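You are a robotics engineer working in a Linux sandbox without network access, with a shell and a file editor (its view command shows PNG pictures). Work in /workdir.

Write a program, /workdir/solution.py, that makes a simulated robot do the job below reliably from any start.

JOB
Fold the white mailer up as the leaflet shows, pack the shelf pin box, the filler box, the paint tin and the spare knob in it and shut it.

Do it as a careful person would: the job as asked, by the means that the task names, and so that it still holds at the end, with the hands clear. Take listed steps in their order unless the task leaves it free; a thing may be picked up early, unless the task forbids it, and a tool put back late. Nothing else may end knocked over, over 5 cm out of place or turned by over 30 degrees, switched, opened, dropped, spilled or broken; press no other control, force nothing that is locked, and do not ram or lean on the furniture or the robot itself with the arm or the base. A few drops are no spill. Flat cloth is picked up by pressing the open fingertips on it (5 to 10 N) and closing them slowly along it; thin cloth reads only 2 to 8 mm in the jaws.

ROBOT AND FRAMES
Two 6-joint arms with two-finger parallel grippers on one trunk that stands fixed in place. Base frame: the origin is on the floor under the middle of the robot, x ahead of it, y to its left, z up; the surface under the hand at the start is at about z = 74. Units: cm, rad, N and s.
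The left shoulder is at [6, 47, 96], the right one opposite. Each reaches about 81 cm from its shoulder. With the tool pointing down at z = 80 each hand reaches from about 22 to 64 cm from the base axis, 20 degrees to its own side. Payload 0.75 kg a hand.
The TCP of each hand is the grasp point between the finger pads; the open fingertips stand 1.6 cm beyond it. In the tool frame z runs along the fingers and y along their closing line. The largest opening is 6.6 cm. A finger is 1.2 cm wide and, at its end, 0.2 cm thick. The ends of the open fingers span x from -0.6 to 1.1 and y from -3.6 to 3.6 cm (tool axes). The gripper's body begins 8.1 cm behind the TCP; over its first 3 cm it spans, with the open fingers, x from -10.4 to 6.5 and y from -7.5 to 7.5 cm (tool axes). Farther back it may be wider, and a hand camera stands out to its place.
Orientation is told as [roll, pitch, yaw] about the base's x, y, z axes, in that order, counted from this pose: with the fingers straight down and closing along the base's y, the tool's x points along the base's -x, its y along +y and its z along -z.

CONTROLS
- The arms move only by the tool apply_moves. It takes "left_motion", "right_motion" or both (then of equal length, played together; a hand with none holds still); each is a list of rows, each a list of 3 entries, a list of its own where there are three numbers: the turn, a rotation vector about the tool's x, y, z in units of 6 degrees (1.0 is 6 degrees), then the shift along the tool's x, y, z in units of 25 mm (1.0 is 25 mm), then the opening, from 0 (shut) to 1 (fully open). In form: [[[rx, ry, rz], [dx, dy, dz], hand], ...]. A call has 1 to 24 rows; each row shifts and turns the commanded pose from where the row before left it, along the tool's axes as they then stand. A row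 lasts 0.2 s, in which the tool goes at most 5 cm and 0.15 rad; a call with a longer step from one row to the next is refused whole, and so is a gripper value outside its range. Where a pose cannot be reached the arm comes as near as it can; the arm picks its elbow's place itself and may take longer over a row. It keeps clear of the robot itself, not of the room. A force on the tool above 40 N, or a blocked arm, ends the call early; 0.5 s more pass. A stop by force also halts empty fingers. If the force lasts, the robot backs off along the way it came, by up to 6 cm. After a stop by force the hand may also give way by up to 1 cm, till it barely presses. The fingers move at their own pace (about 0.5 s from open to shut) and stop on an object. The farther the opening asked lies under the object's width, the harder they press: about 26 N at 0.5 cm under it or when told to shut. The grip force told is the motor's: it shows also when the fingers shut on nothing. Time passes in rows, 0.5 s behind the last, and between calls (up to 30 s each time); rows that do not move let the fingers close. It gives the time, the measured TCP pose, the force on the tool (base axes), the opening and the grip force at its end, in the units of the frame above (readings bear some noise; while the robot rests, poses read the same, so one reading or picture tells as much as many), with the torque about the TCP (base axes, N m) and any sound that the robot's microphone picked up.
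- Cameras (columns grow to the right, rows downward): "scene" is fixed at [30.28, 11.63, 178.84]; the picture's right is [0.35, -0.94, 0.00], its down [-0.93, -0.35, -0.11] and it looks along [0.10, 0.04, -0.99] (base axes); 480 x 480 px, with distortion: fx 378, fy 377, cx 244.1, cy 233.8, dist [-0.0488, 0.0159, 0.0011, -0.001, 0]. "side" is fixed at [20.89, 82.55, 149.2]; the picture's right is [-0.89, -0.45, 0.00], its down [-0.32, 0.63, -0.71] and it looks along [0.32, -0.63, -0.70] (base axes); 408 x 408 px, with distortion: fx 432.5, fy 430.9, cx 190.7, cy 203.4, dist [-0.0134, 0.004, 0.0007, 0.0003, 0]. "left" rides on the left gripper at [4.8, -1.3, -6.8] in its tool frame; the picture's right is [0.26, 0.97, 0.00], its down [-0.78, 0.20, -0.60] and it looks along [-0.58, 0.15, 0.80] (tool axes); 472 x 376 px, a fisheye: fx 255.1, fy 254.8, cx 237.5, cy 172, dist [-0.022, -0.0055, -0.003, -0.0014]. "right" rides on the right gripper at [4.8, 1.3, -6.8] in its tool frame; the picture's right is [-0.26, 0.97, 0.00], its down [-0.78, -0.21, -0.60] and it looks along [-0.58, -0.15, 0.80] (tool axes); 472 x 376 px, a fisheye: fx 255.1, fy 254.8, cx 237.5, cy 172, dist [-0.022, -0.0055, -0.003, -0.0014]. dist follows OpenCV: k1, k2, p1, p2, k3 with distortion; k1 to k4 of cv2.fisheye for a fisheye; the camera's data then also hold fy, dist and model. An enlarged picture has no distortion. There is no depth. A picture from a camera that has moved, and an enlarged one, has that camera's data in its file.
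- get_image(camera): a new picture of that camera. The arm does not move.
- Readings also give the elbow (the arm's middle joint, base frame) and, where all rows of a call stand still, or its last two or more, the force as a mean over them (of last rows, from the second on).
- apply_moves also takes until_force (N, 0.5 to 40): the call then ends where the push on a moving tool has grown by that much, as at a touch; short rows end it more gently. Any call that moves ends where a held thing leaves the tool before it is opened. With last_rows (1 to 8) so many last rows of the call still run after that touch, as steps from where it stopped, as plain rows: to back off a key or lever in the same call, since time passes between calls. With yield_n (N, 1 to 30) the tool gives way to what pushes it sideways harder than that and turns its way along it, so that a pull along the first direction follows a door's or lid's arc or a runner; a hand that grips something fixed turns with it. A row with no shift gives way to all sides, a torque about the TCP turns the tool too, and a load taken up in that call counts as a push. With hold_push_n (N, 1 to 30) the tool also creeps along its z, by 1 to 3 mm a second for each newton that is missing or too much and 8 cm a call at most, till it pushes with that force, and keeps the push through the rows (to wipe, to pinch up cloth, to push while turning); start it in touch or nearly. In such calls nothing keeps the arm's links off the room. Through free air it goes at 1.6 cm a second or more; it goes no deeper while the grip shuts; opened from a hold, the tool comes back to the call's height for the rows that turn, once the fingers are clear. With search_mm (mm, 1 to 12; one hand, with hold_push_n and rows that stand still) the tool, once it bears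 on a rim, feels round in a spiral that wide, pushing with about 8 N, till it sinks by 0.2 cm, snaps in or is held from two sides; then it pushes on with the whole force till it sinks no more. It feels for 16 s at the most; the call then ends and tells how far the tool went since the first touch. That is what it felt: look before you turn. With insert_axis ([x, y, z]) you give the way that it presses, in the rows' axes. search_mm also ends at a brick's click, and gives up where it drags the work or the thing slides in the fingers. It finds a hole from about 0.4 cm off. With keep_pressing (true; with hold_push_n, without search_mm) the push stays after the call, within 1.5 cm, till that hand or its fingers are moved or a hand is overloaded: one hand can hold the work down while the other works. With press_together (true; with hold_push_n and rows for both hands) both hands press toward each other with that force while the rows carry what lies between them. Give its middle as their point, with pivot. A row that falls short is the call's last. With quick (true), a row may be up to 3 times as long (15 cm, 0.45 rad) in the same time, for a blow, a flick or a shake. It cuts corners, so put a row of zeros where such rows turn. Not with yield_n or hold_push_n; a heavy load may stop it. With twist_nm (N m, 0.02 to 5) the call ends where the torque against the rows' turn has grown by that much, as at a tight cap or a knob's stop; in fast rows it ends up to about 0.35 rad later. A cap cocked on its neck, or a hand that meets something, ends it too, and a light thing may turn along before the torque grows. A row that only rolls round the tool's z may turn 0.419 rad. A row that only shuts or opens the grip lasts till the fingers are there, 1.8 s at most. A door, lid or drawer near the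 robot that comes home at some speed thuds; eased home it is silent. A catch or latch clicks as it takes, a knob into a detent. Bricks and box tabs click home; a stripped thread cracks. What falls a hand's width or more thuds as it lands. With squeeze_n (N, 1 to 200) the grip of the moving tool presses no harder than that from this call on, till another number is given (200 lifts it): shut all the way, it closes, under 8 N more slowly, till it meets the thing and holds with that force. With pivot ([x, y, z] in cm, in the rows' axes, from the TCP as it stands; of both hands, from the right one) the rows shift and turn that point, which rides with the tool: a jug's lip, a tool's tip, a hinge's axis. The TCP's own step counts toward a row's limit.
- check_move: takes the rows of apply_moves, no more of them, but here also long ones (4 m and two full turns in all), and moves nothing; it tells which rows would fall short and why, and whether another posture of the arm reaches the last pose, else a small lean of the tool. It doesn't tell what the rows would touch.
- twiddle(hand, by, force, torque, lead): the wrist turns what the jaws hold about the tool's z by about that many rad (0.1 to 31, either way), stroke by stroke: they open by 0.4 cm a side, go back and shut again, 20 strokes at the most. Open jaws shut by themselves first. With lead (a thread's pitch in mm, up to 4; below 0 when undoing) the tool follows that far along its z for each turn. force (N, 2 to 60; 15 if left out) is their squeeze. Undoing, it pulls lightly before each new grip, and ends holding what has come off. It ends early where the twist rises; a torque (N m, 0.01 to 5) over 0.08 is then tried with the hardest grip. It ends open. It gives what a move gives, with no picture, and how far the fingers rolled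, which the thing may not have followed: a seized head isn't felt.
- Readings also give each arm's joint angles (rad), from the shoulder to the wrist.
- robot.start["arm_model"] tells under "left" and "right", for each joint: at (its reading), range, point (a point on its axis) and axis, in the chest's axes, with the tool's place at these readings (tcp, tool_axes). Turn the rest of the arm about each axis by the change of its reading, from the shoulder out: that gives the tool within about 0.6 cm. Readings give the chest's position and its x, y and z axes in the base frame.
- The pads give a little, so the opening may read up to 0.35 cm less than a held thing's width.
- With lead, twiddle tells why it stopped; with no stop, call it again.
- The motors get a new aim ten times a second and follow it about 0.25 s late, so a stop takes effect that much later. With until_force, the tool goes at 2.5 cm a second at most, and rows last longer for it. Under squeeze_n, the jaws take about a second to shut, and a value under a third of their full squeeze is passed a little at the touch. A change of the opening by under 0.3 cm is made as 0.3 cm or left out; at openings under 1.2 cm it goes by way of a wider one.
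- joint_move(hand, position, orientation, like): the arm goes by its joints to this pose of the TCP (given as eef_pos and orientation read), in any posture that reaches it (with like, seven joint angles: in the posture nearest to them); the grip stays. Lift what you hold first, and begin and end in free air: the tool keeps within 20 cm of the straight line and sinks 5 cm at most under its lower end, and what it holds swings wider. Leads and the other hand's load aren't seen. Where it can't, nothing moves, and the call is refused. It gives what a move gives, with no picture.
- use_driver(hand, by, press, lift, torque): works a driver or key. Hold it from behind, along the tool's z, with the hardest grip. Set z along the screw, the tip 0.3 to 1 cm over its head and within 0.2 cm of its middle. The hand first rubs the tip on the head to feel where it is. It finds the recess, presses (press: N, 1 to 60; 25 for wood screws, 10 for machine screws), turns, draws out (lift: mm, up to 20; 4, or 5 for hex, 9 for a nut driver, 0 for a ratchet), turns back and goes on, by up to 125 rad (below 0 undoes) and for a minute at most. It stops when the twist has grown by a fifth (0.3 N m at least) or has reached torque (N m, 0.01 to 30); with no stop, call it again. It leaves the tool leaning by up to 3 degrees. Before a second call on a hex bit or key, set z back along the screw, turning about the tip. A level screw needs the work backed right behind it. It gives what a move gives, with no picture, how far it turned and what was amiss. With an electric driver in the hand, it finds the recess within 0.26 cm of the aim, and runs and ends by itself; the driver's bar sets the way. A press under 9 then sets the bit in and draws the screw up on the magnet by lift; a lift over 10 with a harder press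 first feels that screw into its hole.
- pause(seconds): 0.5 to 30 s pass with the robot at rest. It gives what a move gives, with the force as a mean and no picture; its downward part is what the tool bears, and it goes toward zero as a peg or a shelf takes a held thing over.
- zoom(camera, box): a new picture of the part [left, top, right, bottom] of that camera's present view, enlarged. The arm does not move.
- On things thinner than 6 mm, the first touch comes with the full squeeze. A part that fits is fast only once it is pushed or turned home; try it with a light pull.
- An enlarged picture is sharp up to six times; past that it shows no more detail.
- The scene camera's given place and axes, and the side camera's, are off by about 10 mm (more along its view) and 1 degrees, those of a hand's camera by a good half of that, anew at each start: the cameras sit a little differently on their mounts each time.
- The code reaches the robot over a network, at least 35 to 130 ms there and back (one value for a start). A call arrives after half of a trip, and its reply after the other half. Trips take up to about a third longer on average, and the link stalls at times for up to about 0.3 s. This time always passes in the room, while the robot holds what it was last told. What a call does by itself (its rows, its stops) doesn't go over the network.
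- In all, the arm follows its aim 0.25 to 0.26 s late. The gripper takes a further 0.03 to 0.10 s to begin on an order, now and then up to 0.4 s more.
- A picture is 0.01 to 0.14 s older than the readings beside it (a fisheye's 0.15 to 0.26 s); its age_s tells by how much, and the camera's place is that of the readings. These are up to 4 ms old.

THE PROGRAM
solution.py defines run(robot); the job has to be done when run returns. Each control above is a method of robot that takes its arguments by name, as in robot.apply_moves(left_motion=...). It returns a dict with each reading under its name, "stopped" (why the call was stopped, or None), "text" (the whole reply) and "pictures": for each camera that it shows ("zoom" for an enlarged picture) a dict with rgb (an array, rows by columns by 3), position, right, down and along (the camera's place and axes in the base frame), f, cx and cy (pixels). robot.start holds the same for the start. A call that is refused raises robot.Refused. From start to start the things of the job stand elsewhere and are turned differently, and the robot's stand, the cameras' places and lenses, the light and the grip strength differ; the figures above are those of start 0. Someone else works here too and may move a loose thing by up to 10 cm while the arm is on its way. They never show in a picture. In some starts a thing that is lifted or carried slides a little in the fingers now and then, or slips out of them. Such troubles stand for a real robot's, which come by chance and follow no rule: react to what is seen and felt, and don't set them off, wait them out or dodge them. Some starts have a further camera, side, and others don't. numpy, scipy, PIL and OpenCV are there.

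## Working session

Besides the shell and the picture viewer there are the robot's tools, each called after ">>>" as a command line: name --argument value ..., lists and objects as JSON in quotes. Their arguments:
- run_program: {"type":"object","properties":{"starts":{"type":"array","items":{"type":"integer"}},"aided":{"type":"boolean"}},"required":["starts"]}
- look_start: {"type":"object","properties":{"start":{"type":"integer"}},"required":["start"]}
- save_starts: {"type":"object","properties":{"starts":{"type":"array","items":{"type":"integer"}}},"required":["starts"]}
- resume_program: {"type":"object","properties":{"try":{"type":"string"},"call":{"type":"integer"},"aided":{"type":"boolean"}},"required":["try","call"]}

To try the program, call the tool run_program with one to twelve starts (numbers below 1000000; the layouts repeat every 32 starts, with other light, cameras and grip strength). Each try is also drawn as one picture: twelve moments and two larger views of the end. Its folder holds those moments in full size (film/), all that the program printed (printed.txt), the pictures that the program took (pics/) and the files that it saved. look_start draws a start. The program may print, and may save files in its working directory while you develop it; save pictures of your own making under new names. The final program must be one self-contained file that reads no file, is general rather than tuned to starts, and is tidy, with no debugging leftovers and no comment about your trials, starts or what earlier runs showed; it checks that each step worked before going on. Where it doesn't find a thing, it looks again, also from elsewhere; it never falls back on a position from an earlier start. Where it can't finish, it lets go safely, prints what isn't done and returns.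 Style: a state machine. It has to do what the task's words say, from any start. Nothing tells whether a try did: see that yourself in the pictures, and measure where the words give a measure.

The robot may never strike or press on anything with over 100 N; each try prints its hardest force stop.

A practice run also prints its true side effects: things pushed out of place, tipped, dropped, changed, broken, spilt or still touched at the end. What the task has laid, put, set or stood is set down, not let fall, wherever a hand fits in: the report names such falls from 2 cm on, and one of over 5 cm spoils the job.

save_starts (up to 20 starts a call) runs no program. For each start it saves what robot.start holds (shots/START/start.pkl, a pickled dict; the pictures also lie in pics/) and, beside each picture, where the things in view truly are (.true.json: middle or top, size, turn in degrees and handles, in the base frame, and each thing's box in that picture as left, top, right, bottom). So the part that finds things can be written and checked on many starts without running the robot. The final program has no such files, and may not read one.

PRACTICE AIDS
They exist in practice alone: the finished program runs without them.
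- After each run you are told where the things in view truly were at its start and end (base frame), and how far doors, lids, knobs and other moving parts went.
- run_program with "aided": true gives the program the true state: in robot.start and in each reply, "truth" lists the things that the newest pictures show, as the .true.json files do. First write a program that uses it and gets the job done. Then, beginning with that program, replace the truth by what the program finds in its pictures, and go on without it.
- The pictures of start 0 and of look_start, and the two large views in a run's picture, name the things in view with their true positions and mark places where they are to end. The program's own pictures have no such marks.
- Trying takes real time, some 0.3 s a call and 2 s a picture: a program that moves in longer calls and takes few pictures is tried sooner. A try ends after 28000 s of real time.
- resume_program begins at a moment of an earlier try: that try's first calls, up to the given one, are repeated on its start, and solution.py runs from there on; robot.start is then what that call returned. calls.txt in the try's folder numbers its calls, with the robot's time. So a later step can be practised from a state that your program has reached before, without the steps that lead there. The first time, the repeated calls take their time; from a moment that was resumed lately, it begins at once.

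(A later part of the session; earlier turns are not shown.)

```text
truly, parts that move: white mailer right back ear turns from 90 (shut) to 0 (open) degrees: 0 at the start, -3.6 to 151.3 on the way, 89.5 at the end; white mailer right outer wall turns from 90 (shut) to 0 (open) degrees: -0 at the start, -0.9 to 90.4 on the way, 89.5 at the end; white mailer right wall top turns from 90 (shut) to 0 (open) degrees: -0 at the start, -0.4 to 99.3 on the way, 85 at the end; white mailer right lid wing turns from 90 (shut) to 0 (open) degrees: 0 at the start, -0.4 to 158.9 on the way, 92.9 at the end; white mailer right inner wall turns from 90 (shut) to 0 (open) degrees: -0 at the start, -0.2 to 105.7 on the way, 94.3 at the end; white mailer back wall turns from 90 (shut) to 0 (open) degrees: -0 at the start, -0.2 to 137.7 on the way, 91.3 at the end; white mailer lid turns from 90 (shut) to 0 (open) degrees: -0 at the start, -4 to 91.2 on the way, 91.2 at the end; white mailer right front ear turns from 90 (shut) to 0 (open) degrees: -0 at the start, -7 to 156.7 on the way, 89.5 at the end
The mailer is folded, packed and shut.

start 77: the program ran to its end; ended at 1206 s after 635 calls; force stops 0; side effects: none; picture: runs/078_start77/film.png
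truly, at the start (base frame, cm): white mailer middle [43.0, 25.9, 74.1], turned -58.0 degrees; shelf pin box middle [39.9, -3.1, 75.4], turned -75.0 degrees; white mailer inside top [43.4, 26.1, 74.3], turned -58.0 degrees; filler box middle [40.6, -10.8, 75.3], turned 8.0 degrees; paint tin middle [30.5, -4.9, 75.5], turned -79.0 degrees; spare knob middle [31.5, -12.3, 75.5], turned -79.0 degrees; shallow blue tray middle [35.9, -7.6, 74.7], turned -79.0 degrees; white mailer front wall middle [36.0, 21.5, 74.1], turned to 0.0 degrees (shut 90.0, open 0.0); white mailer left front ear middle [30.3, 30.7, 74.1], turned to -0.0 degrees (shut 90.0, open 0.0); white mailer right front ear middle [41.9, 12.3, 74.1], turned to -0.0 degrees (shut 90.0, open 0.0); white mailer left outer wall middle [36.8, 35.8, 74.1], turned to -0.0 degrees (shut 90.0, open 0.0); white mailer right outer wall middle [49.3, 15.9, 74.1], turned to -0.0 degrees (shut 90.0, open 0.0); white mailer back wall middle [50.1, 30.3, 74.1], turned to -0.0 degrees (shut 90.0, open 0.0); white mailer left wall top middle [35.1, 38.6, 74.1], turned to 0.0 degrees (shut 90.0, open 0.0); white mailer right wall top middle [51.0, 13.2, 74.1], turned to 0.0 degrees (shut 90.0, open 0.0); white mailer left back ear middle [44.2, 39.4, 74.1], turned to 0.0 degrees (shut 90.0, open 0.0)
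truly, at the end (base frame, cm): white mailer middle [41.0, 15.8, 74.1], turned 147.0 degrees; shelf pin box middle [37.3, 17.3, 75.3], turned -122.0 degrees; white mailer inside top [40.8, 15.5, 74.3], turned 147.0 degrees; filler box middle [44.0, 13.1, 75.2], turned 55.0 degrees; paint tin middle [39.8, 13.0, 75.4], turned -75.0 degrees; spare knob middle [41.9, 15.7, 75.4], turned -113.0 degrees; white mailer right wall top middle [33.9, 20.5, 79.9], turned to 94.7 degrees (shut 90.0, open 0.0); white mailer right front ear middle [35.5, 23.0, 76.9], turned to 89.5 degrees (shut 90.0, open 0.0); white mailer right outer wall middle [33.6, 20.7, 77.1], turned to 89.6 degrees (shut 90.0, open 0.0); white mailer right lid wing middle [34.6, 19.9, 77.6], turned to 93.7 degrees (shut 90.0, open 0.0); white mailer right inner wall middle [34.2, 20.3, 77.0], turned to 84.6 degrees (shut 90.0, open 0.0); white mailer front wall middle [44.0, 20.4, 77.0], turned to 89.1 degrees (shut 90.0, open 0.0); white mailer tuck flap middle [43.8, 20.2, 76.9], turned to 88.3 degrees (shut 90.0, open 0.0); white mailer lid middle [41.0, 15.8, 79.7], turned to 91.2 degrees (shut 90.0, open 0.0); white mailer right back ear middle [32.3, 18.0, 76.9], turned to 89.5 degrees (shut 90.0, open 0.0)
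truly, parts that move: white mailer front wall turns from 90 (shut) to 0 (open) degrees: 0 at the start, 0 to 138.5 on the way, 89.1 at the end; white mailer left front ear turns from 90 (shut) to 0 (open) degrees: -0 at the start, -4.7 to 154.2 on the way, 89.5 at the end; white mailer right front ear turns from 90 (shut) to 0 (open) degrees: -0 at the start, -6.9 to 150.7 on the way, 89.5 at the end; white mailer left outer wall turns from 90 (shut) to 0 (open) degrees: -0 at the start, -0 to 90.4 on the way, 89.5 at the end; white mailer right outer wall turns from 90 (shut) to 0 (open) degrees: -0 at the start, -0 to 90.5 on the way, 89.6 at the end; white mailer back wall turns from 90 (shut) to 0 (open) degrees: -0 at the start, -0.3 to 138 on the way, 91.3 at the end; white mailer left wall top turns from 90 (shut) to 0 (open) degrees: 0 at the start, -0.4 to 98.7 on the way, 94 at the end; white mailer right wall top turns from 90 (shut) to 0 (open) degrees: 0 at the start, -0.1 to 98.6 on the way, 94.7 at the end
Trouble while folding the tuck flap: the mailer is not where it was expected
The mailer is folded, packed and shut.

start 78: the program ran to its end; ended at 1150 s after 609 calls; force stops 1, the hardest at 40 N; side effects: none; picture: runs/078_start78/film.png
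truly, at the start (base frame, cm): white mailer middle [44.6, 30.2, 74.1], turned -60.0 degrees; shelf pin box middle [51.1, -9.5, 75.4], turned -177.0 degrees; white mailer inside top [44.9, 30.4, 74.3], turned -60.0 degrees; filler box middle [43.4, -8.5, 75.3], turned -94.0 degrees; paint tin middle [51.3, 0.1, 75.5], turned 179.0 degrees; spare knob middle [43.8, 0.7, 75.5], turned 179.0 degrees; shallow blue tray middle [47.5, -4.6, 74.7], turned 179.0 degrees; white mailer front wall middle [37.4, 26.1, 74.1], turned to 0.0 degrees (shut 90.0, open 0.0); white mailer back wall middle [51.7, 34.4, 74.1], turned to -0.0 degrees (shut 90.0, open 0.0); white mailer left outer wall middle [38.6, 40.4, 74.1], turned to -0.0 degrees (shut 90.0, open 0.0); white mailer left front ear middle [32.0, 35.5, 74.1], turned to -0.0 degrees (shut 90.0, open 0.0); white mailer right outer wall middle [50.5, 20.1, 74.1], turned to -0.0 degrees (shut 90.0, open 0.0); white mailer right front ear middle [43.0, 16.7, 74.1], turned to -0.0 degrees (shut 90.0, open 0.0); white mailer left wall top middle [37.0, 43.2, 74.1], turned to 0.0 degrees (shut 90.0, open 0.0); white mailer left back ear middle [46.1, 43.7, 74.1], turned to 0.0 degrees (shut 90.0, open 0.0); white mailer right back ear middle [57.1, 25.0, 74.1], turned to 0.0 degrees (shut 90.0, open 0.0)
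truly, at the end (base frame, cm): white mailer middle [41.0, 20.2, 74.1], turned 148.0 degrees; shelf pin box middle [37.5, 21.7, 75.3], turned 53.0 degrees; white mailer inside top [40.8, 19.9, 74.3], turned 148.0 degrees; filler box middle [43.7, 16.8, 75.2], turned -124.0 degrees; paint tin middle [39.0, 17.5, 75.4], turned -146.0 degrees; spare knob middle [41.5, 19.5, 75.4], turned 78.0 degrees; white mailer right wall top middle [33.8, 24.7, 79.9], turned to 93.5 degrees (shut 90.0, open 0.0); white mailer right front ear middle [35.4, 27.3, 76.9], turned to 89.5 degrees (shut 90.0, open 0.0); white mailer right lid wing middle [34.4, 24.2, 77.6], turned to 90.7 degrees (shut 90.0, open 0.0); white mailer right outer wall middle [33.5, 24.9, 77.1], turned to 89.5 degrees (shut 90.0, open 0.0); white mailer right inner wall middle [34.1, 24.5, 77.1], turned to 85.8 degrees (shut 90.0, open 0.0); white mailer front wall middle [43.9, 24.8, 77.0], turned to 89.1 degrees (shut 90.0, open 0.0); white mailer tuck flap middle [43.7, 24.6, 76.9], turned to 88.4 degrees (shut 90.0, open 0.0); white mailer lid middle [41.0, 20.2, 79.7], turned to 91.2 degrees (shut 90.0, open 0.0); white mailer right back ear middle [32.2, 22.2, 76.9], turned to 89.5 degrees (shut 90.0, open 0.0); white mailer left wall top middle [48.2, 15.7, 79.9], turned to 94.5 degrees (shut 90.0, open 0.0)
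truly, parts that move: white mailer front wall turns from 90 (shut) to 0 (open) degrees: 0 at the start, -1.3 to 139.2 on the way, 89.1 at the end; white mailer back wall turns from 90 (shut) to 0 (open) degrees: -0 at the start, -0.1 to 138.7 on the way, 91.3 at the end; white mailer left outer wall turns from 90 (shut) to 0 (open) degrees: -0 at the start, -0.5 to 90.4 on the way, 89.5 at the end; white mailer left front ear turns from 90 (shut) to 0 (open) degrees: -0 at the start, -6 to 159.1 on the way, 89.5 at the end; white mailer right outer wall turns from 90 (shut) to 0 (open) degrees: -0 at the start, -0.2 to 90.5 on the way, 89.5 at the end; white mailer right front ear turns from 90 (shut) to 0 (open) degrees: -0 at the start, -8.5 to 154.6 on the way, 89.5 at the end; white mailer left wall top turns from 90 (shut) to 0 (open) degrees: 0 at the start, -0.1 to 99.3 on the way, 94.5 at the end; white mailer left back ear turns from 90 (shut) to 0 (open) degrees: 0 at the start, -7.6 to 149.1 on the way, 89.5 at the end
Trouble while closing the sides: stopped in row 2 (left hand): the force on the tool passed its limit at 40 N (the readings are from after the stop); the commanded pose is now the measured one
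Trouble while closing the sides: the mailer is not where it was expected
The mailer is folded, packed and shut.

start 79: the program ran to its end; ended at 1284 s after 662 calls; force stops 0; side effects: none; picture: runs/078_start79/film.png
truly, at the start (base frame, cm): white mailer middle [32.9, 23.6, 74.1], turned -66.0 degrees; shelf pin box middle [37.4, -7.9, 75.4], turned -76.0 degrees; white mailer inside top [33.3, 23.8, 74.3], turned -66.0 degrees; filler box middle [37.9, -15.6, 75.3], turned 7.0 degrees; paint tin middle [27.9, -9.5, 75.5], turned -80.0 degrees; spare knob middle [28.8, -17.0, 75.5], turned -80.0 degrees; white mailer right outer wall middle [37.7, 12.9, 74.1], turned to -0.0 degrees (shut 90.0, open 0.0); white mailer back wall middle [40.5, 27.0, 74.1], turned to -0.0 degrees (shut 90.0, open 0.0); white mailer right back ear middle [44.8, 17.1, 74.1], turned to 0.0 degrees (shut 90.0, open 0.0); white mailer right wall top middle [39.1, 9.9, 74.1], turned to 0.0 degrees (shut 90.0, open 0.0); white mailer front wall middle [25.4, 20.2, 74.1], turned to 0.0 degrees (shut 90.0, open 0.0); white mailer right front ear middle [29.9, 10.4, 74.1], turned to -0.0 degrees (shut 90.0, open 0.0); white mailer right inner wall middle [40.4, 7.0, 74.1], turned to 0.0 degrees (shut 90.0, open 0.0); white mailer lid middle [47.9, 30.4, 74.1], turned to -0.0 degrees (shut 90.0, open 0.0); white mailer right lid wing middle [52.0, 21.4, 74.1], turned to 0.0 degrees (shut 90.0, open 0.0); white mailer left outer wall middle [28.1, 34.3, 74.1], turned to -0.0 degrees (shut 90.0, open 0.0)
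truly, at the end (base frame, cm): white mailer middle [45.8, 14.9, 74.1], turned 140.0 degrees; shelf pin box middle [42.4, 16.5, 75.3], turned -130.0 degrees; white mailer inside top [45.5, 14.6, 74.3], turned 140.0 degrees; filler box middle [48.2, 11.4, 75.2], turned 48.0 degrees; paint tin middle [44.1, 12.3, 75.4], turned -90.0 degrees; spare knob middle [47.5, 14.8, 75.4], turned -30.0 degrees; white mailer right wall top middle [39.3, 20.3, 79.9], turned to 94.4 degrees (shut 90.0, open 0.0); white mailer right front ear middle [41.2, 22.7, 76.9], turned to 89.5 degrees (shut 90.0, open 0.0); white mailer right outer wall middle [39.0, 20.6, 77.1], turned to 89.5 degrees (shut 90.0, open 0.0); white mailer right lid wing middle [39.9, 19.8, 77.6], turned to 90.9 degrees (shut 90.0, open 0.0); white mailer right inner wall middle [39.5, 20.1, 77.0], turned to 84.9 degrees (shut 90.0, open 0.0); white mailer right back ear middle [37.4, 18.1, 76.9], turned to 89.5 degrees (shut 90.0, open 0.0); white mailer front wall middle [49.3, 19.0, 77.0], turned to 89.1 degrees (shut 90.0, open 0.0); white mailer tuck flap middle [49.1, 18.8, 76.9], turned to 88.4 degrees (shut 90.0, open 0.0); white mailer lid middle [45.8, 14.9, 79.7], turned to 91.2 degrees (shut 90.0, open 0.0); shallow blue tray middle [33.3, -12.6, 74.7], turned -81.0 degrees
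truly, parts that move: white mailer right outer wall turns from 90 (shut) to 0 (open) degrees: -0 at the start, -0 to 90.5 on the way, 89.5 at the end; white mailer back wall turns from 90 (shut) to 0 (open) degrees: -0 at the start, -0.4 to 138.9 on the way, 91.3 at the end; white mailer right back ear turns from 90 (shut) to 0 (open) degrees: 0 at the start, -1.4 to 155.7 on the way, 89.5 at the end; white mailer right wall top turns from 90 (shut) to 0 (open) degrees: 0 at the start, -0.1 to 98 on the way, 94.4 at the end; white mailer front wall turns from 90 (shut) to 0 (open) degrees: 0 at the start, -2 to 140.2 on the way, 89.1 at the end; white mailer right front ear turns from 90 (shut) to 0 (open) degrees: -0 at the start, -10.5 to 157.7 on the way, 89.5 at the end; white mailer right inner wall turns from 90 (shut) to 0 (open) degrees: 0 at the start, 0 to 109.2 on the way, 84.9 at the end; white mailer lid turns from 90 (shut) to 0 (open) degrees: -0 at the start, -4.6 to 91.2 on the way, 91.2 at the end
Trouble while standing the front and back walls up: stopped in row 8 (left hand): the held thing left the tool; the commanded pose is now the measured one
The mailer is folded, packed and shut.

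start 80: the program ran to its end; ended at 1376 s after 720 calls; force stops 0; side effects: none; picture: runs/078_start80/film.png
truly, at the start (base frame, cm): white mailer middle [39.1, 18.8, 74.1], turned -100.0 degrees; shelf pin box middle [37.2, -7.9, 75.4], turned -5.0 degrees; white mailer inside top [39.5, 18.8, 74.3], turned -100.0 degrees; filler box middle [44.7, -9.9, 75.3], turned 78.0 degrees; paint tin middle [35.8, -17.4, 75.5], turned -9.0 degrees; spare knob middle [43.1, -19.0, 75.5], turned -9.0 degrees; shallow blue tray middle [40.2, -13.2, 74.7], turned -9.0 degrees; white mailer right front ear middle [29.3, 9.5, 74.1], turned to -0.0 degrees (shut 90.0, open 0.0); white mailer right outer wall middle [37.2, 7.2, 74.1], turned to -0.0 degrees (shut 90.0, open 0.0); white mailer right wall top middle [36.6, 4.0, 74.1], turned to 0.0 degrees (shut 90.0, open 0.0); white mailer front wall middle [30.9, 20.2, 74.1], turned to 0.0 degrees (shut 90.0, open 0.0); white mailer right inner wall middle [36.1, 0.9, 74.1], turned to 0.0 degrees (shut 90.0, open 0.0); white mailer right back ear middle [45.4, 6.8, 74.1], turned to 0.0 degrees (shut 90.0, open 0.0); white mailer back wall middle [47.3, 17.4, 74.1], turned to -0.0 degrees (shut 90.0, open 0.0); white mailer left front ear middle [32.8, 30.9, 74.1], turned to -0.0 degrees (shut 90.0, open 0.0); white mailer left outer wall middle [41.0, 30.4, 74.1], turned to -0.0 degrees (shut 90.0, open 0.0)
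truly, at the end (base frame, cm): white mailer middle [45.5, 13.0, 74.1], turned 140.0 degrees; shelf pin box middle [43.0, 15.7, 75.3], turned -126.0 degrees; white mailer inside top [45.3, 12.7, 74.3], turned 140.0 degrees; filler box middle [49.5, 11.6, 75.2], turned -122.0 degrees; paint tin middle [46.1, 12.8, 75.4], turned -151.0 degrees; spare knob middle [47.9, 15.7, 75.4], turned 128.0 degrees; white mailer right wall top middle [39.0, 18.5, 79.9], turned to 92.3 degrees (shut 90.0, open 0.0); white mailer right front ear middle [40.9, 20.8, 76.9], turned to 89.5 degrees (shut 90.0, open 0.0); white mailer right lid wing middle [39.9, 18.1, 78.5], turned to 92.6 degrees (shut 90.0, open 0.0); white mailer right outer wall middle [38.7, 18.7, 77.1], turned to 89.5 degrees (shut 90.0, open 0.0); white mailer right inner wall middle [39.3, 18.2, 77.1], turned to 87.0 degrees (shut 90.0, open 0.0); white mailer tuck flap middle [48.8, 17.0, 78.7], turned to 97.2 degrees (shut 90.0, open 0.0); white mailer right back ear middle [37.1, 16.2, 76.9], turned to 89.5 degrees (shut 90.0, open 0.0); shallow blue tray middle [39.7, -11.7, 74.7], turned -9.0 degrees; white mailer front wall middle [49.0, 17.2, 77.0], turned to 89.4 degrees (shut 90.0, open 0.0); white mailer lid middle [45.5, 13.0, 80.6], turned to 81.3 degrees (shut 90.0, open 0.0)
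truly, parts that move: white mailer right front ear turns from 90 (shut) to 0 (open) degrees: -0 at the start, -8.8 to 156.1 on the way, 89.5 at the end; white mailer right outer wall turns from 90 (shut) to 0 (open) degrees: -0 at the start, -0 to 90.5 on the way, 89.5 at the end; white mailer right wall top turns from 90 (shut) to 0 (open) degrees: 0 at the start, -0.1 to 99.3 on the way, 92.3 at the end; white mailer front wall turns from 90 (shut) to 0 (open) degrees: 0 at the start, 0 to 139.4 on the way, 89.4 at the end; white mailer right inner wall turns from 90 (shut) to 0 (open) degrees: 0 at the start, 0 to 103 on the way, 87 at the end; white mailer right back ear turns from 90 (shut) to 0 (open) degrees: 0 at the start, -1.4 to 157.2 on the way, 89.5 at the end; white mailer back wall turns from 90 (shut) to 0 (open) degrees: -0 at the start, -0.3 to 138.5 on the way, 91.3 at the end; white mailer left front ear turns from 90 (shut) to 0 (open) degrees: -0 at the start, -7.4 to 155.2 on the way, 89.5 at the end
Trouble while packing the things: the left hand did not arrive
Trouble while folding the lid's wings: the mailer is not where it was expected
Giving up after too many tries (lid). Not done: shutting the lid.

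start 81: the program ran to its end; ended at 1331 s after 705 calls; force stops 0; side effects: none; picture: runs/078_start81/film.png
truly, at the start (base frame, cm): white mailer middle [39.3, 21.0, 74.1], turned 21.0 degrees; shelf pin box middle [41.7, -19.8, 75.4], turned -107.0 degrees; white mailer inside top [39.1, 21.4, 74.3], turned 21.0 degrees; filler box middle [38.2, -26.7, 75.3], turned -24.0 degrees; paint tin middle [32.7, -16.3, 75.5], turned -111.0 degrees; spare knob middle [29.7, -23.2, 75.5], turned -111.0 degrees; white mailer left front ear middle [32.0, 9.5, 74.1], turned to -0.0 degrees (shut 90.0, open 0.0); white mailer left outer wall middle [28.3, 16.8, 74.1], turned to -0.0 degrees (shut 90.0, open 0.0); white mailer left wall top middle [25.3, 15.7, 74.1], turned to -0.0 degrees (shut 90.0, open 0.0); white mailer front wall middle [42.2, 13.3, 74.1], turned to 0.0 degrees (shut 90.0, open 0.0); white mailer left inner wall middle [22.3, 14.5, 74.1], turned to -0.0 degrees (shut 90.0, open 0.0); white mailer left back ear middle [26.2, 24.8, 74.1], turned to 0.0 degrees (shut 90.0, open 0.0); shallow blue tray middle [35.9, -21.5, 74.7], turned -111.0 degrees; white mailer back wall middle [36.3, 28.8, 74.1], turned to -0.0 degrees (shut 90.0, open 0.0); white mailer right front ear middle [52.3, 17.2, 74.1], turned to -0.0 degrees (shut 90.0, open 0.0); white mailer right outer wall middle [50.3, 25.2, 74.1], turned to -0.0 degrees (shut 90.0, open 0.0)
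truly, at the end (base frame, cm): white mailer middle [38.2, 17.6, 74.1], turned 56.0 degrees; shelf pin box middle [40.1, 20.6, 75.3], turned 146.0 degrees; white mailer inside top [37.9, 17.8, 74.3], turned 56.0 degrees; filler box middle [34.8, 14.2, 75.2], turned -34.0 degrees; paint tin middle [35.1, 18.7, 75.4], turned 158.0 degrees; spare knob middle [38.3, 16.6, 75.4], turned -138.0 degrees; white mailer right wall top middle [42.9, 24.7, 80.0], turned to 83.6 degrees (shut 90.0, open 0.0); white mailer right back ear middle [40.4, 26.4, 76.9], turned to 89.5 degrees (shut 90.0, open 0.0); white mailer right outer wall middle [43.1, 25.0, 77.1], turned to 89.6 degrees (shut 90.0, open 0.0); white mailer right lid wing middle [42.3, 23.9, 77.6], turned to 96.2 degrees (shut 90.0, open 0.0); white mailer right inner wall middle [42.7, 24.4, 77.2], turned to 95.7 degrees (shut 90.0, open 0.0); shallow blue tray middle [35.9, -21.5, 74.7], turned -111.0 degrees; white mailer right front ear middle [45.5, 23.0, 76.9], turned to 89.5 degrees (shut 90.0, open 0.0); white mailer lid middle [38.2, 17.6, 79.7], turned to 91.5 degrees (shut 90.0, open 0.0); white mailer back wall middle [33.8, 20.6, 77.1], turned to 91.1 degrees (shut 90.0, open 0.0); white mailer tuck flap middle [42.5, 14.8, 76.9], turned to 88.1 degrees (shut 90.0, open 0.0)
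truly, parts that move: white mailer left front ear turns from 90 (shut) to 0 (open) degrees: -0 at the start, -12 to 158.9 on the way, 89.5 at the end; white mailer left outer wall turns from 90 (shut) to 0 (open) degrees: -0 at the start, -0 to 90.5 on the way, 89.5 at the end; white mailer left wall top turns from 90 (shut) to 0 (open) degrees: -0 at the start, -0.1 to 98.5 on the way, 93.3 at the end; white mailer front wall turns from 90 (shut) to 0 (open) degrees: 0 at the start, -0.1 to 140.5 on the way, 89.3 at the end; white mailer left inner wall turns from 90 (shut) to 0 (open) degrees: -0 at the start, -0 to 100.5 on the way, 86 at the end; white mailer left back ear turns from 90 (shut) to 0 (open) degrees: 0 at the start, -1.4 to 150 on the way, 89.5 at the end; white mailer back wall turns from 90 (shut) to 0 (open) degrees: -0 at the start, -0.4 to 138.2 on the way, 91.1 at the end; white mailer right front ear turns from 90 (shut) to 0 (open) degrees: -0 at the start, -11.2 to 160.5 on the way, 89.5 at the end
Trouble while closing the sides: the mailer is not where it was expected
Trouble while folding the tuck flap: the mailer is not where it was expected
The mailer is folded, packed and shut.

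start 82: the program ran to its end; ended at 1191 s after 632 calls; force stops 0; side effects: none; picture: runs/078_start82/film.png
truly, at the start (base frame, cm): white mailer middle [42.7, 36.2, 74.1], turned -117.0 degrees; shelf pin box middle [41.2, 2.0, 75.4], turned 15.0 degrees; white mailer inside top [43.1, 36.0, 74.3], turned -117.0 degrees; filler box middle [48.9, 2.7, 75.3], turned 98.0 degrees; paint tin middle [43.0, -7.4, 75.5], turned 11.0 degrees; spare knob middle [50.5, -6.4, 75.5], turned 11.0 degrees; white mailer right wall top middle [35.8, 22.9, 74.1], turned to 0.0 degrees (shut 90.0, open 0.0); white mailer right outer wall middle [37.3, 25.7, 74.1], turned to -0.0 degrees (shut 90.0, open 0.0); white mailer right front ear middle [30.5, 30.3, 74.1], turned to -0.0 degrees (shut 90.0, open 0.0); white mailer right inner wall middle [34.3, 20.0, 74.1], turned to 0.0 degrees (shut 90.0, open 0.0); white mailer right back ear middle [45.0, 22.8, 74.1], turned to 0.0 degrees (shut 90.0, open 0.0); white mailer front wall middle [35.4, 40.0, 74.1], turned to 0.0 degrees (shut 90.0, open 0.0); shallow blue tray middle [45.8, -2.0, 74.7], turned 11.0 degrees; white mailer back wall middle [50.1, 32.3, 74.1], turned to -0.0 degrees (shut 90.0, open 0.0); white mailer right lid wing middle [52.8, 19.8, 74.1], turned to 0.0 degrees (shut 90.0, open 0.0); white mailer lid middle [57.3, 28.6, 74.1], turned to -0.0 degrees (shut 90.0, open 0.0)
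truly, at the end (base frame, cm): white mailer middle [47.8, 23.3, 74.1], turned -19.0 degrees; shelf pin box middle [50.6, 23.5, 75.3], turned 79.0 degrees; white mailer inside top [47.9, 23.6, 74.3], turned -19.0 degrees; filler box middle [43.6, 25.5, 75.2], turned -107.0 degrees; paint tin middle [47.3, 26.9, 75.4], turned -164.0 degrees; spare knob middle [46.2, 23.7, 75.4], turned -82.0 degrees; white mailer left wall top middle [39.7, 26.0, 79.9], turned to 91.8 degrees (shut 90.0, open 0.0); white mailer left back ear middle [40.7, 28.8, 76.9], turned to 89.5 degrees (shut 90.0, open 0.0); white mailer left lid wing middle [40.6, 25.8, 77.6], turned to 91.2 degrees (shut 90.0, open 0.0); white mailer left outer wall middle [39.4, 26.1, 77.1], turned to 89.5 degrees (shut 90.0, open 0.0); white mailer left inner wall middle [40.1, 25.8, 77.1], turned to 87.5 degrees (shut 90.0, open 0.0); white mailer back wall middle [49.5, 28.3, 77.1], turned to 91.3 degrees (shut 90.0, open 0.0); white mailer lid middle [47.8, 23.3, 79.7], turned to 91.2 degrees (shut 90.0, open 0.0); white mailer left front ear middle [38.8, 23.1, 76.9], turned to 89.5 degrees (shut 90.0, open 0.0); white mailer right wall top middle [55.9, 20.5, 79.9], turned to 94.2 degrees (shut 90.0, open 0.0); white mailer tuck flap middle [46.2, 18.4, 76.9], turned to 88.3 degrees (shut 90.0, open 0.0)
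truly, parts that move: white mailer right wall top turns from 90 (shut) to 0 (open) degrees: 0 at the start, -0.4 to 99.3 on the way, 94.2 at the end; white mailer right outer wall turns from 90 (shut) to 0 (open) degrees: -0 at the start, -1 to 90.4 on the way, 89.5 at the end; white mailer right front ear turns from 90 (shut) to 0 (open) degrees: -0 at the start, -16.4 to 156.5 on the way, 89.5 at the end; white mailer right inner wall turns from 90 (shut) to 0 (open) degrees: 0 at the start, -0.3 to 103.1 on the way, 85.1 at the end; white mailer right back ear turns from 90 (shut) to 0 (open) degrees: 0 at the start, -5.9 to 153.7 on the way, 89.5 at the end; white mailer front wall turns from 90 (shut) to 0 (open) degrees: 0 at the start, 0 to 142.5 on the way, 89.1 at the end; white mailer back wall turns from 90 (shut) to 0 (open) degrees: -0 at the start, -0.3 to 138.5 on the way, 91.3 at the end; white mailer right lid wing turns from 90 (shut) to 0 (open) degrees: 0 at the start, 0 to 163.6 on the way, 95.3 at the end
The mailer is folded, packed and shut.
```

```bash
cd /workdir && ls runs/078_start80/ && cat runs/078_start80/printed.txt | head -50 && ls runs/078_start80/pics | wc -l && wc -l runs/078_start80/calls.txt && tail -20 tmp/fz.log
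```

```text
calls.txt
film
film.png
pics
printed.txt
solution.py
Trouble while packing the things: the left hand did not arrive
Trouble while folding the lid's wings: the mailer is not where it was expected
Giving up after too many tries (lid). Not done: shutting the lid.
224
720 runs/078_start80/calls.txt
```

```bash
cd /workdir && cat src/75_pack.py
```

```text
# ---------------------------------------------------------------- the things to pack

GROUND = TABLE + .3    # about where things stand: on the table, in the tray or in the mailer
WOOD = np.array([1.15, .97, .72])    # the table's colour in white light
COMPASS = np.c_[np.cos(np.arange(24) * 15 * DEG), np.sin(np.arange(24) * 15 * DEG)]


def tints(picture, camera, clear, bare):
    """How warm, how green and how bright each pixel is, gauged by the wood at the bare points of the table."""
    rgb = cv2.GaussianBlur(picture['rgb'].astype(np.float32), (0, 0), 1.2)
    pixels = 6 * np.unique(np.round(project(picture, camera, bare[np.linalg.norm(bare - camera[:3, 3], axis=1) < 55]) / 6), axis=0)
    wood = np.vstack([sample(rgb, pixels)[sample(clear, pixels) > .99], 200 * WOOD]) + 1
    wood = np.where(wood[:, 1:2] > 248, 1.85 * wood[:, 2:] * WOOD, wood)    # of overexposed wood only the blue tells anything
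    wood = wood[wood[:, 0] > .6 * np.percentile(wood[:, 0], 80)]
    rgb = np.log(rgb / np.median(wood[np.argsort(wood[:, 2] / wood[:, 0])[:len(wood) * 3 // 4 + 1]], 0) * WOOD + .03)
    return rgb[..., 0] - rgb[..., 2], rgb[..., 1] - rgb[..., ::2].mean(2), rgb.mean(2)


class Item:
    """A thing to pack. Its frame lies under its middle, with x along it; sizes lists the ways in which it can lie."""

    def __init__(self, name, sizes, slot, colours, level):
        self.name, self.sizes, self.colours, self.level = name, sizes, colours, level
        self.slot = pose(spin(2, np.pi / 2), (*slot, 2 * HALF))
        self.size, self.frame, self.packed = sizes[0], None, False
        self.last, self.missed = None, []    # where it was seen last, and where a close look did not show it
        self.slack = 0.                      # how much of the room round the fingers is given up to get at it

    @property
    def round(self):
        return self.size[0] == self.size[1]

    def misses(self, point):
        return sum(np.linalg.norm(point[:2] - place) < 3 for place in self.missed)

    def opening(self, grip):
        return min(OPEN, self.size[int(abs(grip[1, 1]) > .5)] + 2.3 - min(self.slack, .9))

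    def fits(self, gap):
        return gap < OPEN - .3 and any(abs(gap - width) < .7 for width in self.size[:2])

    def outline(self, size=None):
        length, width, height = size or self.size
        ring = COMPASS if length == width else COMPASS / abs(COMPASS).max(1, keepdims=True)
        return np.vstack([np.insert(ring * [length / 2, width / 2], 2, z, 1) for z in (0, height)])

    def turns(self):
        """The turns about the upright that leave its shape as it is."""
        return pose(spin(2, np.arange(0, 360, 20 if self.round else 180) * DEG))

    def grips(self):
        """The hand's possible poses in the thing's frame."""
        turns = [spin(2, turn * DEG) @ spin(0, aside * DEG) @ spin(1, lean * DEG) @ DOWN
                 for turn in range(0, 360, 20 if self.round else 180)
                 for aside in ((0,) if self.round else (-7, 0, 7)) for lean in range(-40, 41, 5)]
        return [pose(R, max(1, self.size[2] - 1.2) * EZ + .4 * R[:, 2]) for R in turns]

    def blobs(self, tint, clear):
        """The pixels of each patch that has this thing's colour."""
        for mask in self.colours(*tint):
            mask = cv2.morphologyEx((mask * clear).astype(np.uint8), cv2.MORPH_CLOSE, disc(3))
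            cv2.drawContours(mask, [c for c in cv2.findContours(mask, cv2.RETR_LIST, cv2.CHAIN_APPROX_NONE)[0] if len(c) < 100], -1, 1, 3)
            count, labels, stats, _ = cv2.connectedComponentsWithStats(opened(mask, 9).astype(np.uint8))
            for k in range(1, count):
                if 120 < stats[k, 4] < 15000 and self.level[0] < np.median(tint[2][labels == k]) < self.level[1]:
                    yield np.argwhere(labels == k)[:, ::-1]

    def find(self, picture, camera, clear, tint, near, front):
        """Fits the thing's silhouette to each such patch on the table and takes the best and nearest fit, if it is good."""
        table, fits = project(picture, camera, GRID).reshape(-1, 2), []
        for blob in self.blobs(tint, clear):
            start = GRID.reshape(-1, 3)[np.linalg.norm(table - blob.mean(0), axis=1).argmin()]
            extent, scale = (blob @ COMPASS.T).max(0), np.linalg.norm(start - camera[:3, 3]) / picture['f']
            away, area = np.linalg.norm(start[:2] - near[:2]), len(blob) * scale ** 2 / (self.sizes[0][0] * self.sizes[0][1])
            if away > 28 or start[0] < front - 2 or not .3 < area < 2.2:
                continue
            for size, yaw in itertools.product(self.sizes, (0, .8, 1.6, 2.4)):
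                def frame(z):
                    return pose(spin(2, yaw + z[2]), (start[0] + z[0], start[1] + z[1], GROUND + z[3]))

                def misfit(z):
                    pixels = project(picture, camera, apply(frame(z), self.outline(size)))
                    return np.r_[((pixels @ COMPASS.T).max(0) + z[4] - extent) * scale, 1.5 * z[3], .3 * z[4]]
                fit = least_squares(misfit, np.zeros(5), max_nfev=15)
                odd = .12 * (size != self.sizes[0]) + .006 * away + .05 * self.misses(start)
                fits.append((np.sqrt(fit.cost / 12) + odd, size, frame(fit.x)))
        error, size, frame = min(fits, key=lambda fit: fit[0], default=(np.inf, None, None))
        if error < .4:
            self.size, self.frame, self.last, self.error = size, frame, frame[:3, 3], error
        return error < .4


class Knob(Item):
    """Stands on its wide head, with its narrow foot up."""

    def outline(self, size=None):
        points = super().outline(size)
        if (size or self.size) == self.sizes[0]:
            points = np.where(points[:, 2:] > 0, points * [.57, .57, 1], points + .55 * EZ)
        return points

    def fits(self, gap):
        return .7 < gap < 3.5


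def make_items():
    def plain(warm, green, level):
        return (warm > np.where(level > -.3, -.22, -.14)) & (abs(green) < .12) & ((warm < .32) | (level < -1.5))

    def lettered(mask, speck=1):
        return [mask, cv2.morphologyEx(opened(mask, speck).astype(np.uint8), cv2.MORPH_CLOSE, disc(13))]

    def orange(warm, green, _):
        sure = warm - 4 * green > .6
        return [sure, binary_propagation(sure, mask=warm > -.08)]

    return [Item('paint tin', [(3.5, 3.5, 2.2), (3.5, 2.2, 3.5)], (-.6, 2.4), lambda *c: lettered(plain(*c), 5), (-.85, 9)),
            Knob('spare knob', [(3, 3, 2.2), (2.8, 2.2, 2.7)], (-.6, -1.3), lambda *c: [plain(*c), plain(*c) & (c[2] < -1.3)], (-9, -.75)),
            Item('filler box', [(7.2, 2.4, 1.8), (7.2, 1.8, 2.4)], (-4.2, .4), orange, (-9, 9)),
            Item('shelf pin box', [(5.2, 3.6, 2), (5.2, 2, 3.6)], (3.6, .5), lambda _, green, __: lettered(green > .17), (-9, 9))]


def lean_of(grip):
    return tuple(grip[2, :2].round(2))


def pick_poses(frames, grip):
    """Where the hand looks from, where it grips and how far it lifts."""
    at = frames @ grip
    return np.stack([at @ shift(z=-6.5), at, shift(z=7) @ at], -3)


class Packer(Folder):

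    def __init__(self, robot):
        super().__init__(robot)
        self.items = make_items()
        self.carried = None    # the hand's side, the thing and where it was gripped

    def place_strokes(self, item, side):
        """The ways in which a hand can lower the thing into its slot."""
        others = [apply(other.slot, other.outline()) for other in self.items if other.packed]
        strokes, gap = [], item.size[1] + .5
        for grip in item.grips():
            T = shift(z=.2) @ item.slot @ grip
            stroke = Stroke([shift(0, -5, 10) @ T, shift(z=7.5) @ T, T], gap, self.box.angles, ('floor',), grip=grip)
            stroke.ease = min([stroke.clearance(side) - .3] + [finger_distance(apply(inv(T), p), gap).min() + .5 for p in others])
            if stroke.ease > 0:
                strokes.append(stroke)
        return strokes

    def clutter(self, item):
        """Points on everything around the thing."""
        rim = along_lines([np.vstack([TRAY, TRAY[:1]])[:, :2] * .97], 1)[0] + 1.25 * EZ
        return np.vstack([apply(on_table(self.room.tray), rim), self.room.tall[self.room.tall[:, 1] < 30], apply(self.box.frame, card(self.box.angles)[::3])]
                         + [apply(other.frame, other.outline()[::2]) for other in self.items if other is not item and other.frame is not None])

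    def pick_ease(self, arm, item, frames, grip, clutter):
        """How easily the arm takes the thing so from each of the frames, in each of its turns (negative: not at all)."""
        poses = pick_poses(frames[..., None, :, :] @ item.turns(), grip)
        ease = np.minimum(reach_margin(arm.side, poses, 1) - .03, .25) * 4
        if (ease > 0).any():
            near = apply(inv(poses[ease > 0, 1]), clutter)
            room = np.minimum(finger_distance(near, item.opening(grip)) + item.slack / 4, body_distance(arm.side, near) - 1).min(-1)
            over = arm_distance(arm.side, inverse(arm.side, poses[ease > 0, :2]), clutter[clutter[:, 2] > TABLE + 5]).min(-1)
            ease[ease > 0] = np.min([ease[ease > 0], room, (over - 1) / 2], 0)
        return ease

    def best_pick(self, arm, item, frame, grip, clutter):
        """The best of those for one frame, and the frame turned to suit."""
        ease = self.pick_ease(arm, item, frame, grip, clutter)
        return ease.max(), frame @ item.turns()[ease.argmax()]

    def place_options(self, arm, item):
        """For each lean of the grip, the arm's easiest way to lower the thing into its slot, and how easy it is."""
        frame = self.box.frame
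        options = [(min(4 * (self.margin(arm, stroke, frame) - .03), .3 + stroke.ease), stroke) for stroke in self.place_strokes(item, arm.side)]
        options = sorted([option for option in options if option[0] > 0 and self.is_free(arm, option[1], frame)], key=lambda option: option[0])
        return list({lean_of(stroke.grip): (ease, stroke) for ease, stroke in options}.values())

    def best_transfer(self, arm, item, options, clutter):
        """The arm's easiest way to pack the thing: its ease, its stroke and the frame to pick from."""
        ways = [(min(ease, pick_ease), stroke, turned) for ease, stroke in options
                for pick_ease, turned in [self.best_pick(arm, item, item.frame, stroke.grip, clutter)]]
        return max(ways, key=lambda way: way[0] + .3 * way[1].ease * (way[0] > 0), default=(-1, None, None))

    def best_relay(self, giver, item, options, clutter):
        """How this arm can set the thing down for the other to pack: the frame to pick from, the grip and that place."""
        for turn in (0, np.pi / 2)[:1 + (item.size[0] < OPEN - 1)]:
            grips = pose(spin(2, turn)) @ list({lean_of(grip): grip for grip in item.grips() if abs(grip[1, 1]) > .999}.values())
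            picks = [(ease, frame, grip) for grip in grips for ease, frame in [self.best_pick(giver, item, item.frame, grip, clutter)] if ease > 0]
            if picks and options:
                break
        else:
            return None
        spots = np.meshgrid(np.arange(self.room.front + 6, 52, 2), np.arange(-16, 21, 2), np.arange(0, 1 if item.round else 180, 30) * DEG)
        places = shift(z=GROUND - TABLE) @ on_table(np.stack(spots, -1).reshape(-1, 3))
        beside = abs(apply(inv(places), clutter[clutter[:, 2] < TABLE + 5])[..., :2]) - np.divide(item.size[:2], 2)
        places = places[np.maximum(*columns(beside)).min(1) > 1.3]
        eases = np.max([np.minimum(ease, self.pick_ease(giver.partner, item, places, stroke.grip, clutter).max(1))
                        for ease, stroke in options], 0)
        places, eases = places[eases > .1], eases[eases > .1]
        if not len(places):
            return None
        eases = np.array([np.minimum(np.minimum(eases, ease), self.pick_ease(giver, item, places, grip, clutter).max(1)) for ease, _, grip in picks])
        i, k = np.unravel_index((eases + .5 * (eases > 0) * [[abs(grip[2, 2])] for _, _, grip in picks]).argmax(), eases.shape)
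        _, frame, grip = picks[i]
        return (frame, grip, self.best_pick(giver, item, places[k], grip, clutter)[1]) if eases[i, k] > 0 else None

    def spot_items(self, arm, items, near):
        """Takes a picture with this hand; gives those of the things that it shows."""
        picture = arm.picture()
        view = picture, arm.pose() @ arm.mount, clear_of_fingers(picture, arm.mount)
        tint = tints(*view, GRID[(self.room.free > 3) & (abs(GRID[..., 0] - self.room.front - 21) < 18)])
        self.spot_tray(*view, tint[0])
        return [item for item in items if item.find(*view, tint, near, self.room.front)]

    def spot_tray(self, picture, camera, clear, warm):
        view, was = TopView(picture, camera), self.room.tray
        evidence = view.seen * sample(clear * (warm < -.3) - clear * (warm > .3), view.pixels)
        spot, score = view.find(evidence, [TRAY], was, 14, was[2] + np.arange(-30, 31, 3) * DEG)
        if score > .52:
            self.room.place_tray(spot)

    def seek(self, item):
        """Looks for a thing where it was last, in the tray, and all round; one that is nowhere else fell into the mailer."""
        tray = self.room.tray[:2]
        last = tray if item.last is None else item.last[:2]
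        for place in [last, tray, *(last + 11 * COMPASS[::4]), self.box.spot[:2], *(last + 24 * COMPASS[2::4])]:
            arm = self.right if place[1] < 6 else self.left
            poses = self.vantages(arm, np.r_[place, TABLE], 29, 34)[0]
            if len(poses):
                self.make_room(arm)
                self.travel(arm, min(poses[:25], key=lambda T: (T @ arm.mount)[2, :3] @ SIGHT), OPEN, 1)
                if item in self.spot_items(arm, [other for other in self.items if other.frame is None and not other.packed], place):
                    return
        item.packed = item.last is not None and self.over_mailer(item.last, 2)
        if not item.packed:
            item.missed = []
            raise Trouble('the %s is not in sight' % item.name)

    def take(self, arm, item, frame, grip):
        """Looks at the thing from close by and picks it up; False if it has to be planned for anew."""
        self.make_room(arm)
        for _ in range(4):
            self.travel(arm, pick_poses(frame, grip)[0], OPEN, 1)
            if not self.spot_items(arm, [item], frame[:, 3]):
                item.missed.append(frame[:2, 3])
                if item.misses(frame[:, 3]) > 2:    # it has been seen here again and again from farther off
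                    break
                item.frame = None
                return False
            aimed_at, frame = frame, min(item.frame @ item.turns(), key=lambda F: np.linalg.norm(F[:3, 0] - frame[:3, 0]))
            if np.linalg.norm(gap_between(aimed_at, frame) * [1, 1, 1, 5, 5, 5]) < 1.5:
                break
            if reach_margin(arm.side, pick_poses(frame, grip), 1) < 0:
                return False
        _, at, lifted = pick_poses(frame, grip)
        for T in (at @ shift(z=-2.5), at):
            arm.line(T, item.opening(grip), speed=1.2)
            arm.settle()
        arm.jaws(0, 10, 7)
        item.frame = None
        if not item.fits(arm.gap):
            raise Trouble('the %s is not between the fingers' % item.name)
        arm.gripping, item.offset = True, shift(*(inv(at) @ arm.pose())[:3, 3] * [1, 0, 1])
        self.carried = arm.side, item, at
        self.note('taken', arm=arm, snap=False)
        arm.line(lifted)
        return True

    def put_down(self, arm, item, poses):
        """Goes down through the poses and lets go, making sure first that the thing is still held."""
        for T, speed in zip(poses[-2:], (2, 1)):
            bore = arm.force[2]
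            arm.line(T @ item.offset, speed=speed)
            if not item.fits(arm.gap):
                raise Trouble('the %s has slipped out' % item.name)
            if arm.force[2] < max(bore, 0) + 10:
                arm.settle()
        arm.gripping, self.carried = False, None
        arm.jaws(arm.gap + .8)
        self.note('put', arm=arm)
        arm.line(shift(z=8) @ arm.aimed_pose())

    def put_back(self):
        """After trouble on the way: sets a thing that is still held down where it came from, or notes where it fell."""
        side, item, at = self.carried
        arm = self.arms[side]
        arm.wait(1)
        item.last, item.missed = arm.pose()[:3, 3], []
        if item.fits(arm.gap):
            arm.resync()
            arm.gripping, item.last = True, at[:3, 3]
            self.travel(arm, shift(z=7) @ at, 0, 1)
            self.put_down(arm, item, [shift(z=7) @ at, at])
        self.carried = None

    def over_mailer(self, point, margin=0.):
        return within(PANELS['floor'].outline, apply(inv(self.box.frame), [point])[:, :2], -margin)[0]

    def pack(self, item):
        """Takes the thing a step nearer to its slot: finds it, packs it, hands it over or brings the mailer to suit."""
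        if item.frame is None:
            return self.seek(item)
        clutter = self.clutter(item)
        options = {arm: self.place_options(arm, item) for arm in self.arms.values()}
        (ease, stroke, frame), arm = max([(self.best_transfer(arm, item, options[arm], clutter), arm) for arm in options],
                                         key=lambda way: way[0][0])
        if ease > 0:
            if self.take(arm, item, frame, stroke.grip):
                self.travel(arm, self.box.frame @ stroke.poses[0], 0, 1)
                self.box.disturb(.4, 1.5)
                if not self.box.look(arm):
                    self.box.disturb(3, 8)
                    self.overview(arm)
                    self.travel(arm, self.box.frame @ stroke.poses[0], 0, 1)
                self.put_down(arm, item, self.box.frame @ stroke.poses)
                item.packed = True
            return
        if self.over_mailer(item.frame[:3, 3]):
            item.slot, item.frame, item.packed = inv(self.box.frame) @ item.frame, None, True
            return
        for arm in (self.right, self.left):
            way = self.best_relay(arm, item, options[arm.partner], clutter)
            if way:
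                frame, grip, place = way
                if self.take(arm, item, frame, grip):
                    poses = pick_poses(place, grip)[:0:-1]
                    self.travel(arm, poses[0], 0, 1)
                    self.put_down(arm, item, poses)
                    item.frame = place
                return
        strokes = self.place_strokes(item, 'left')
        item.frame, item.slack = None if item.slack else item.frame, item.slack + .3
        self.make_room(self.left)
        self.bring(strokes, self.suitable(strokes) * (SPOTS[..., 1] > min(self.box.spot[1] + 9, 36)))
```

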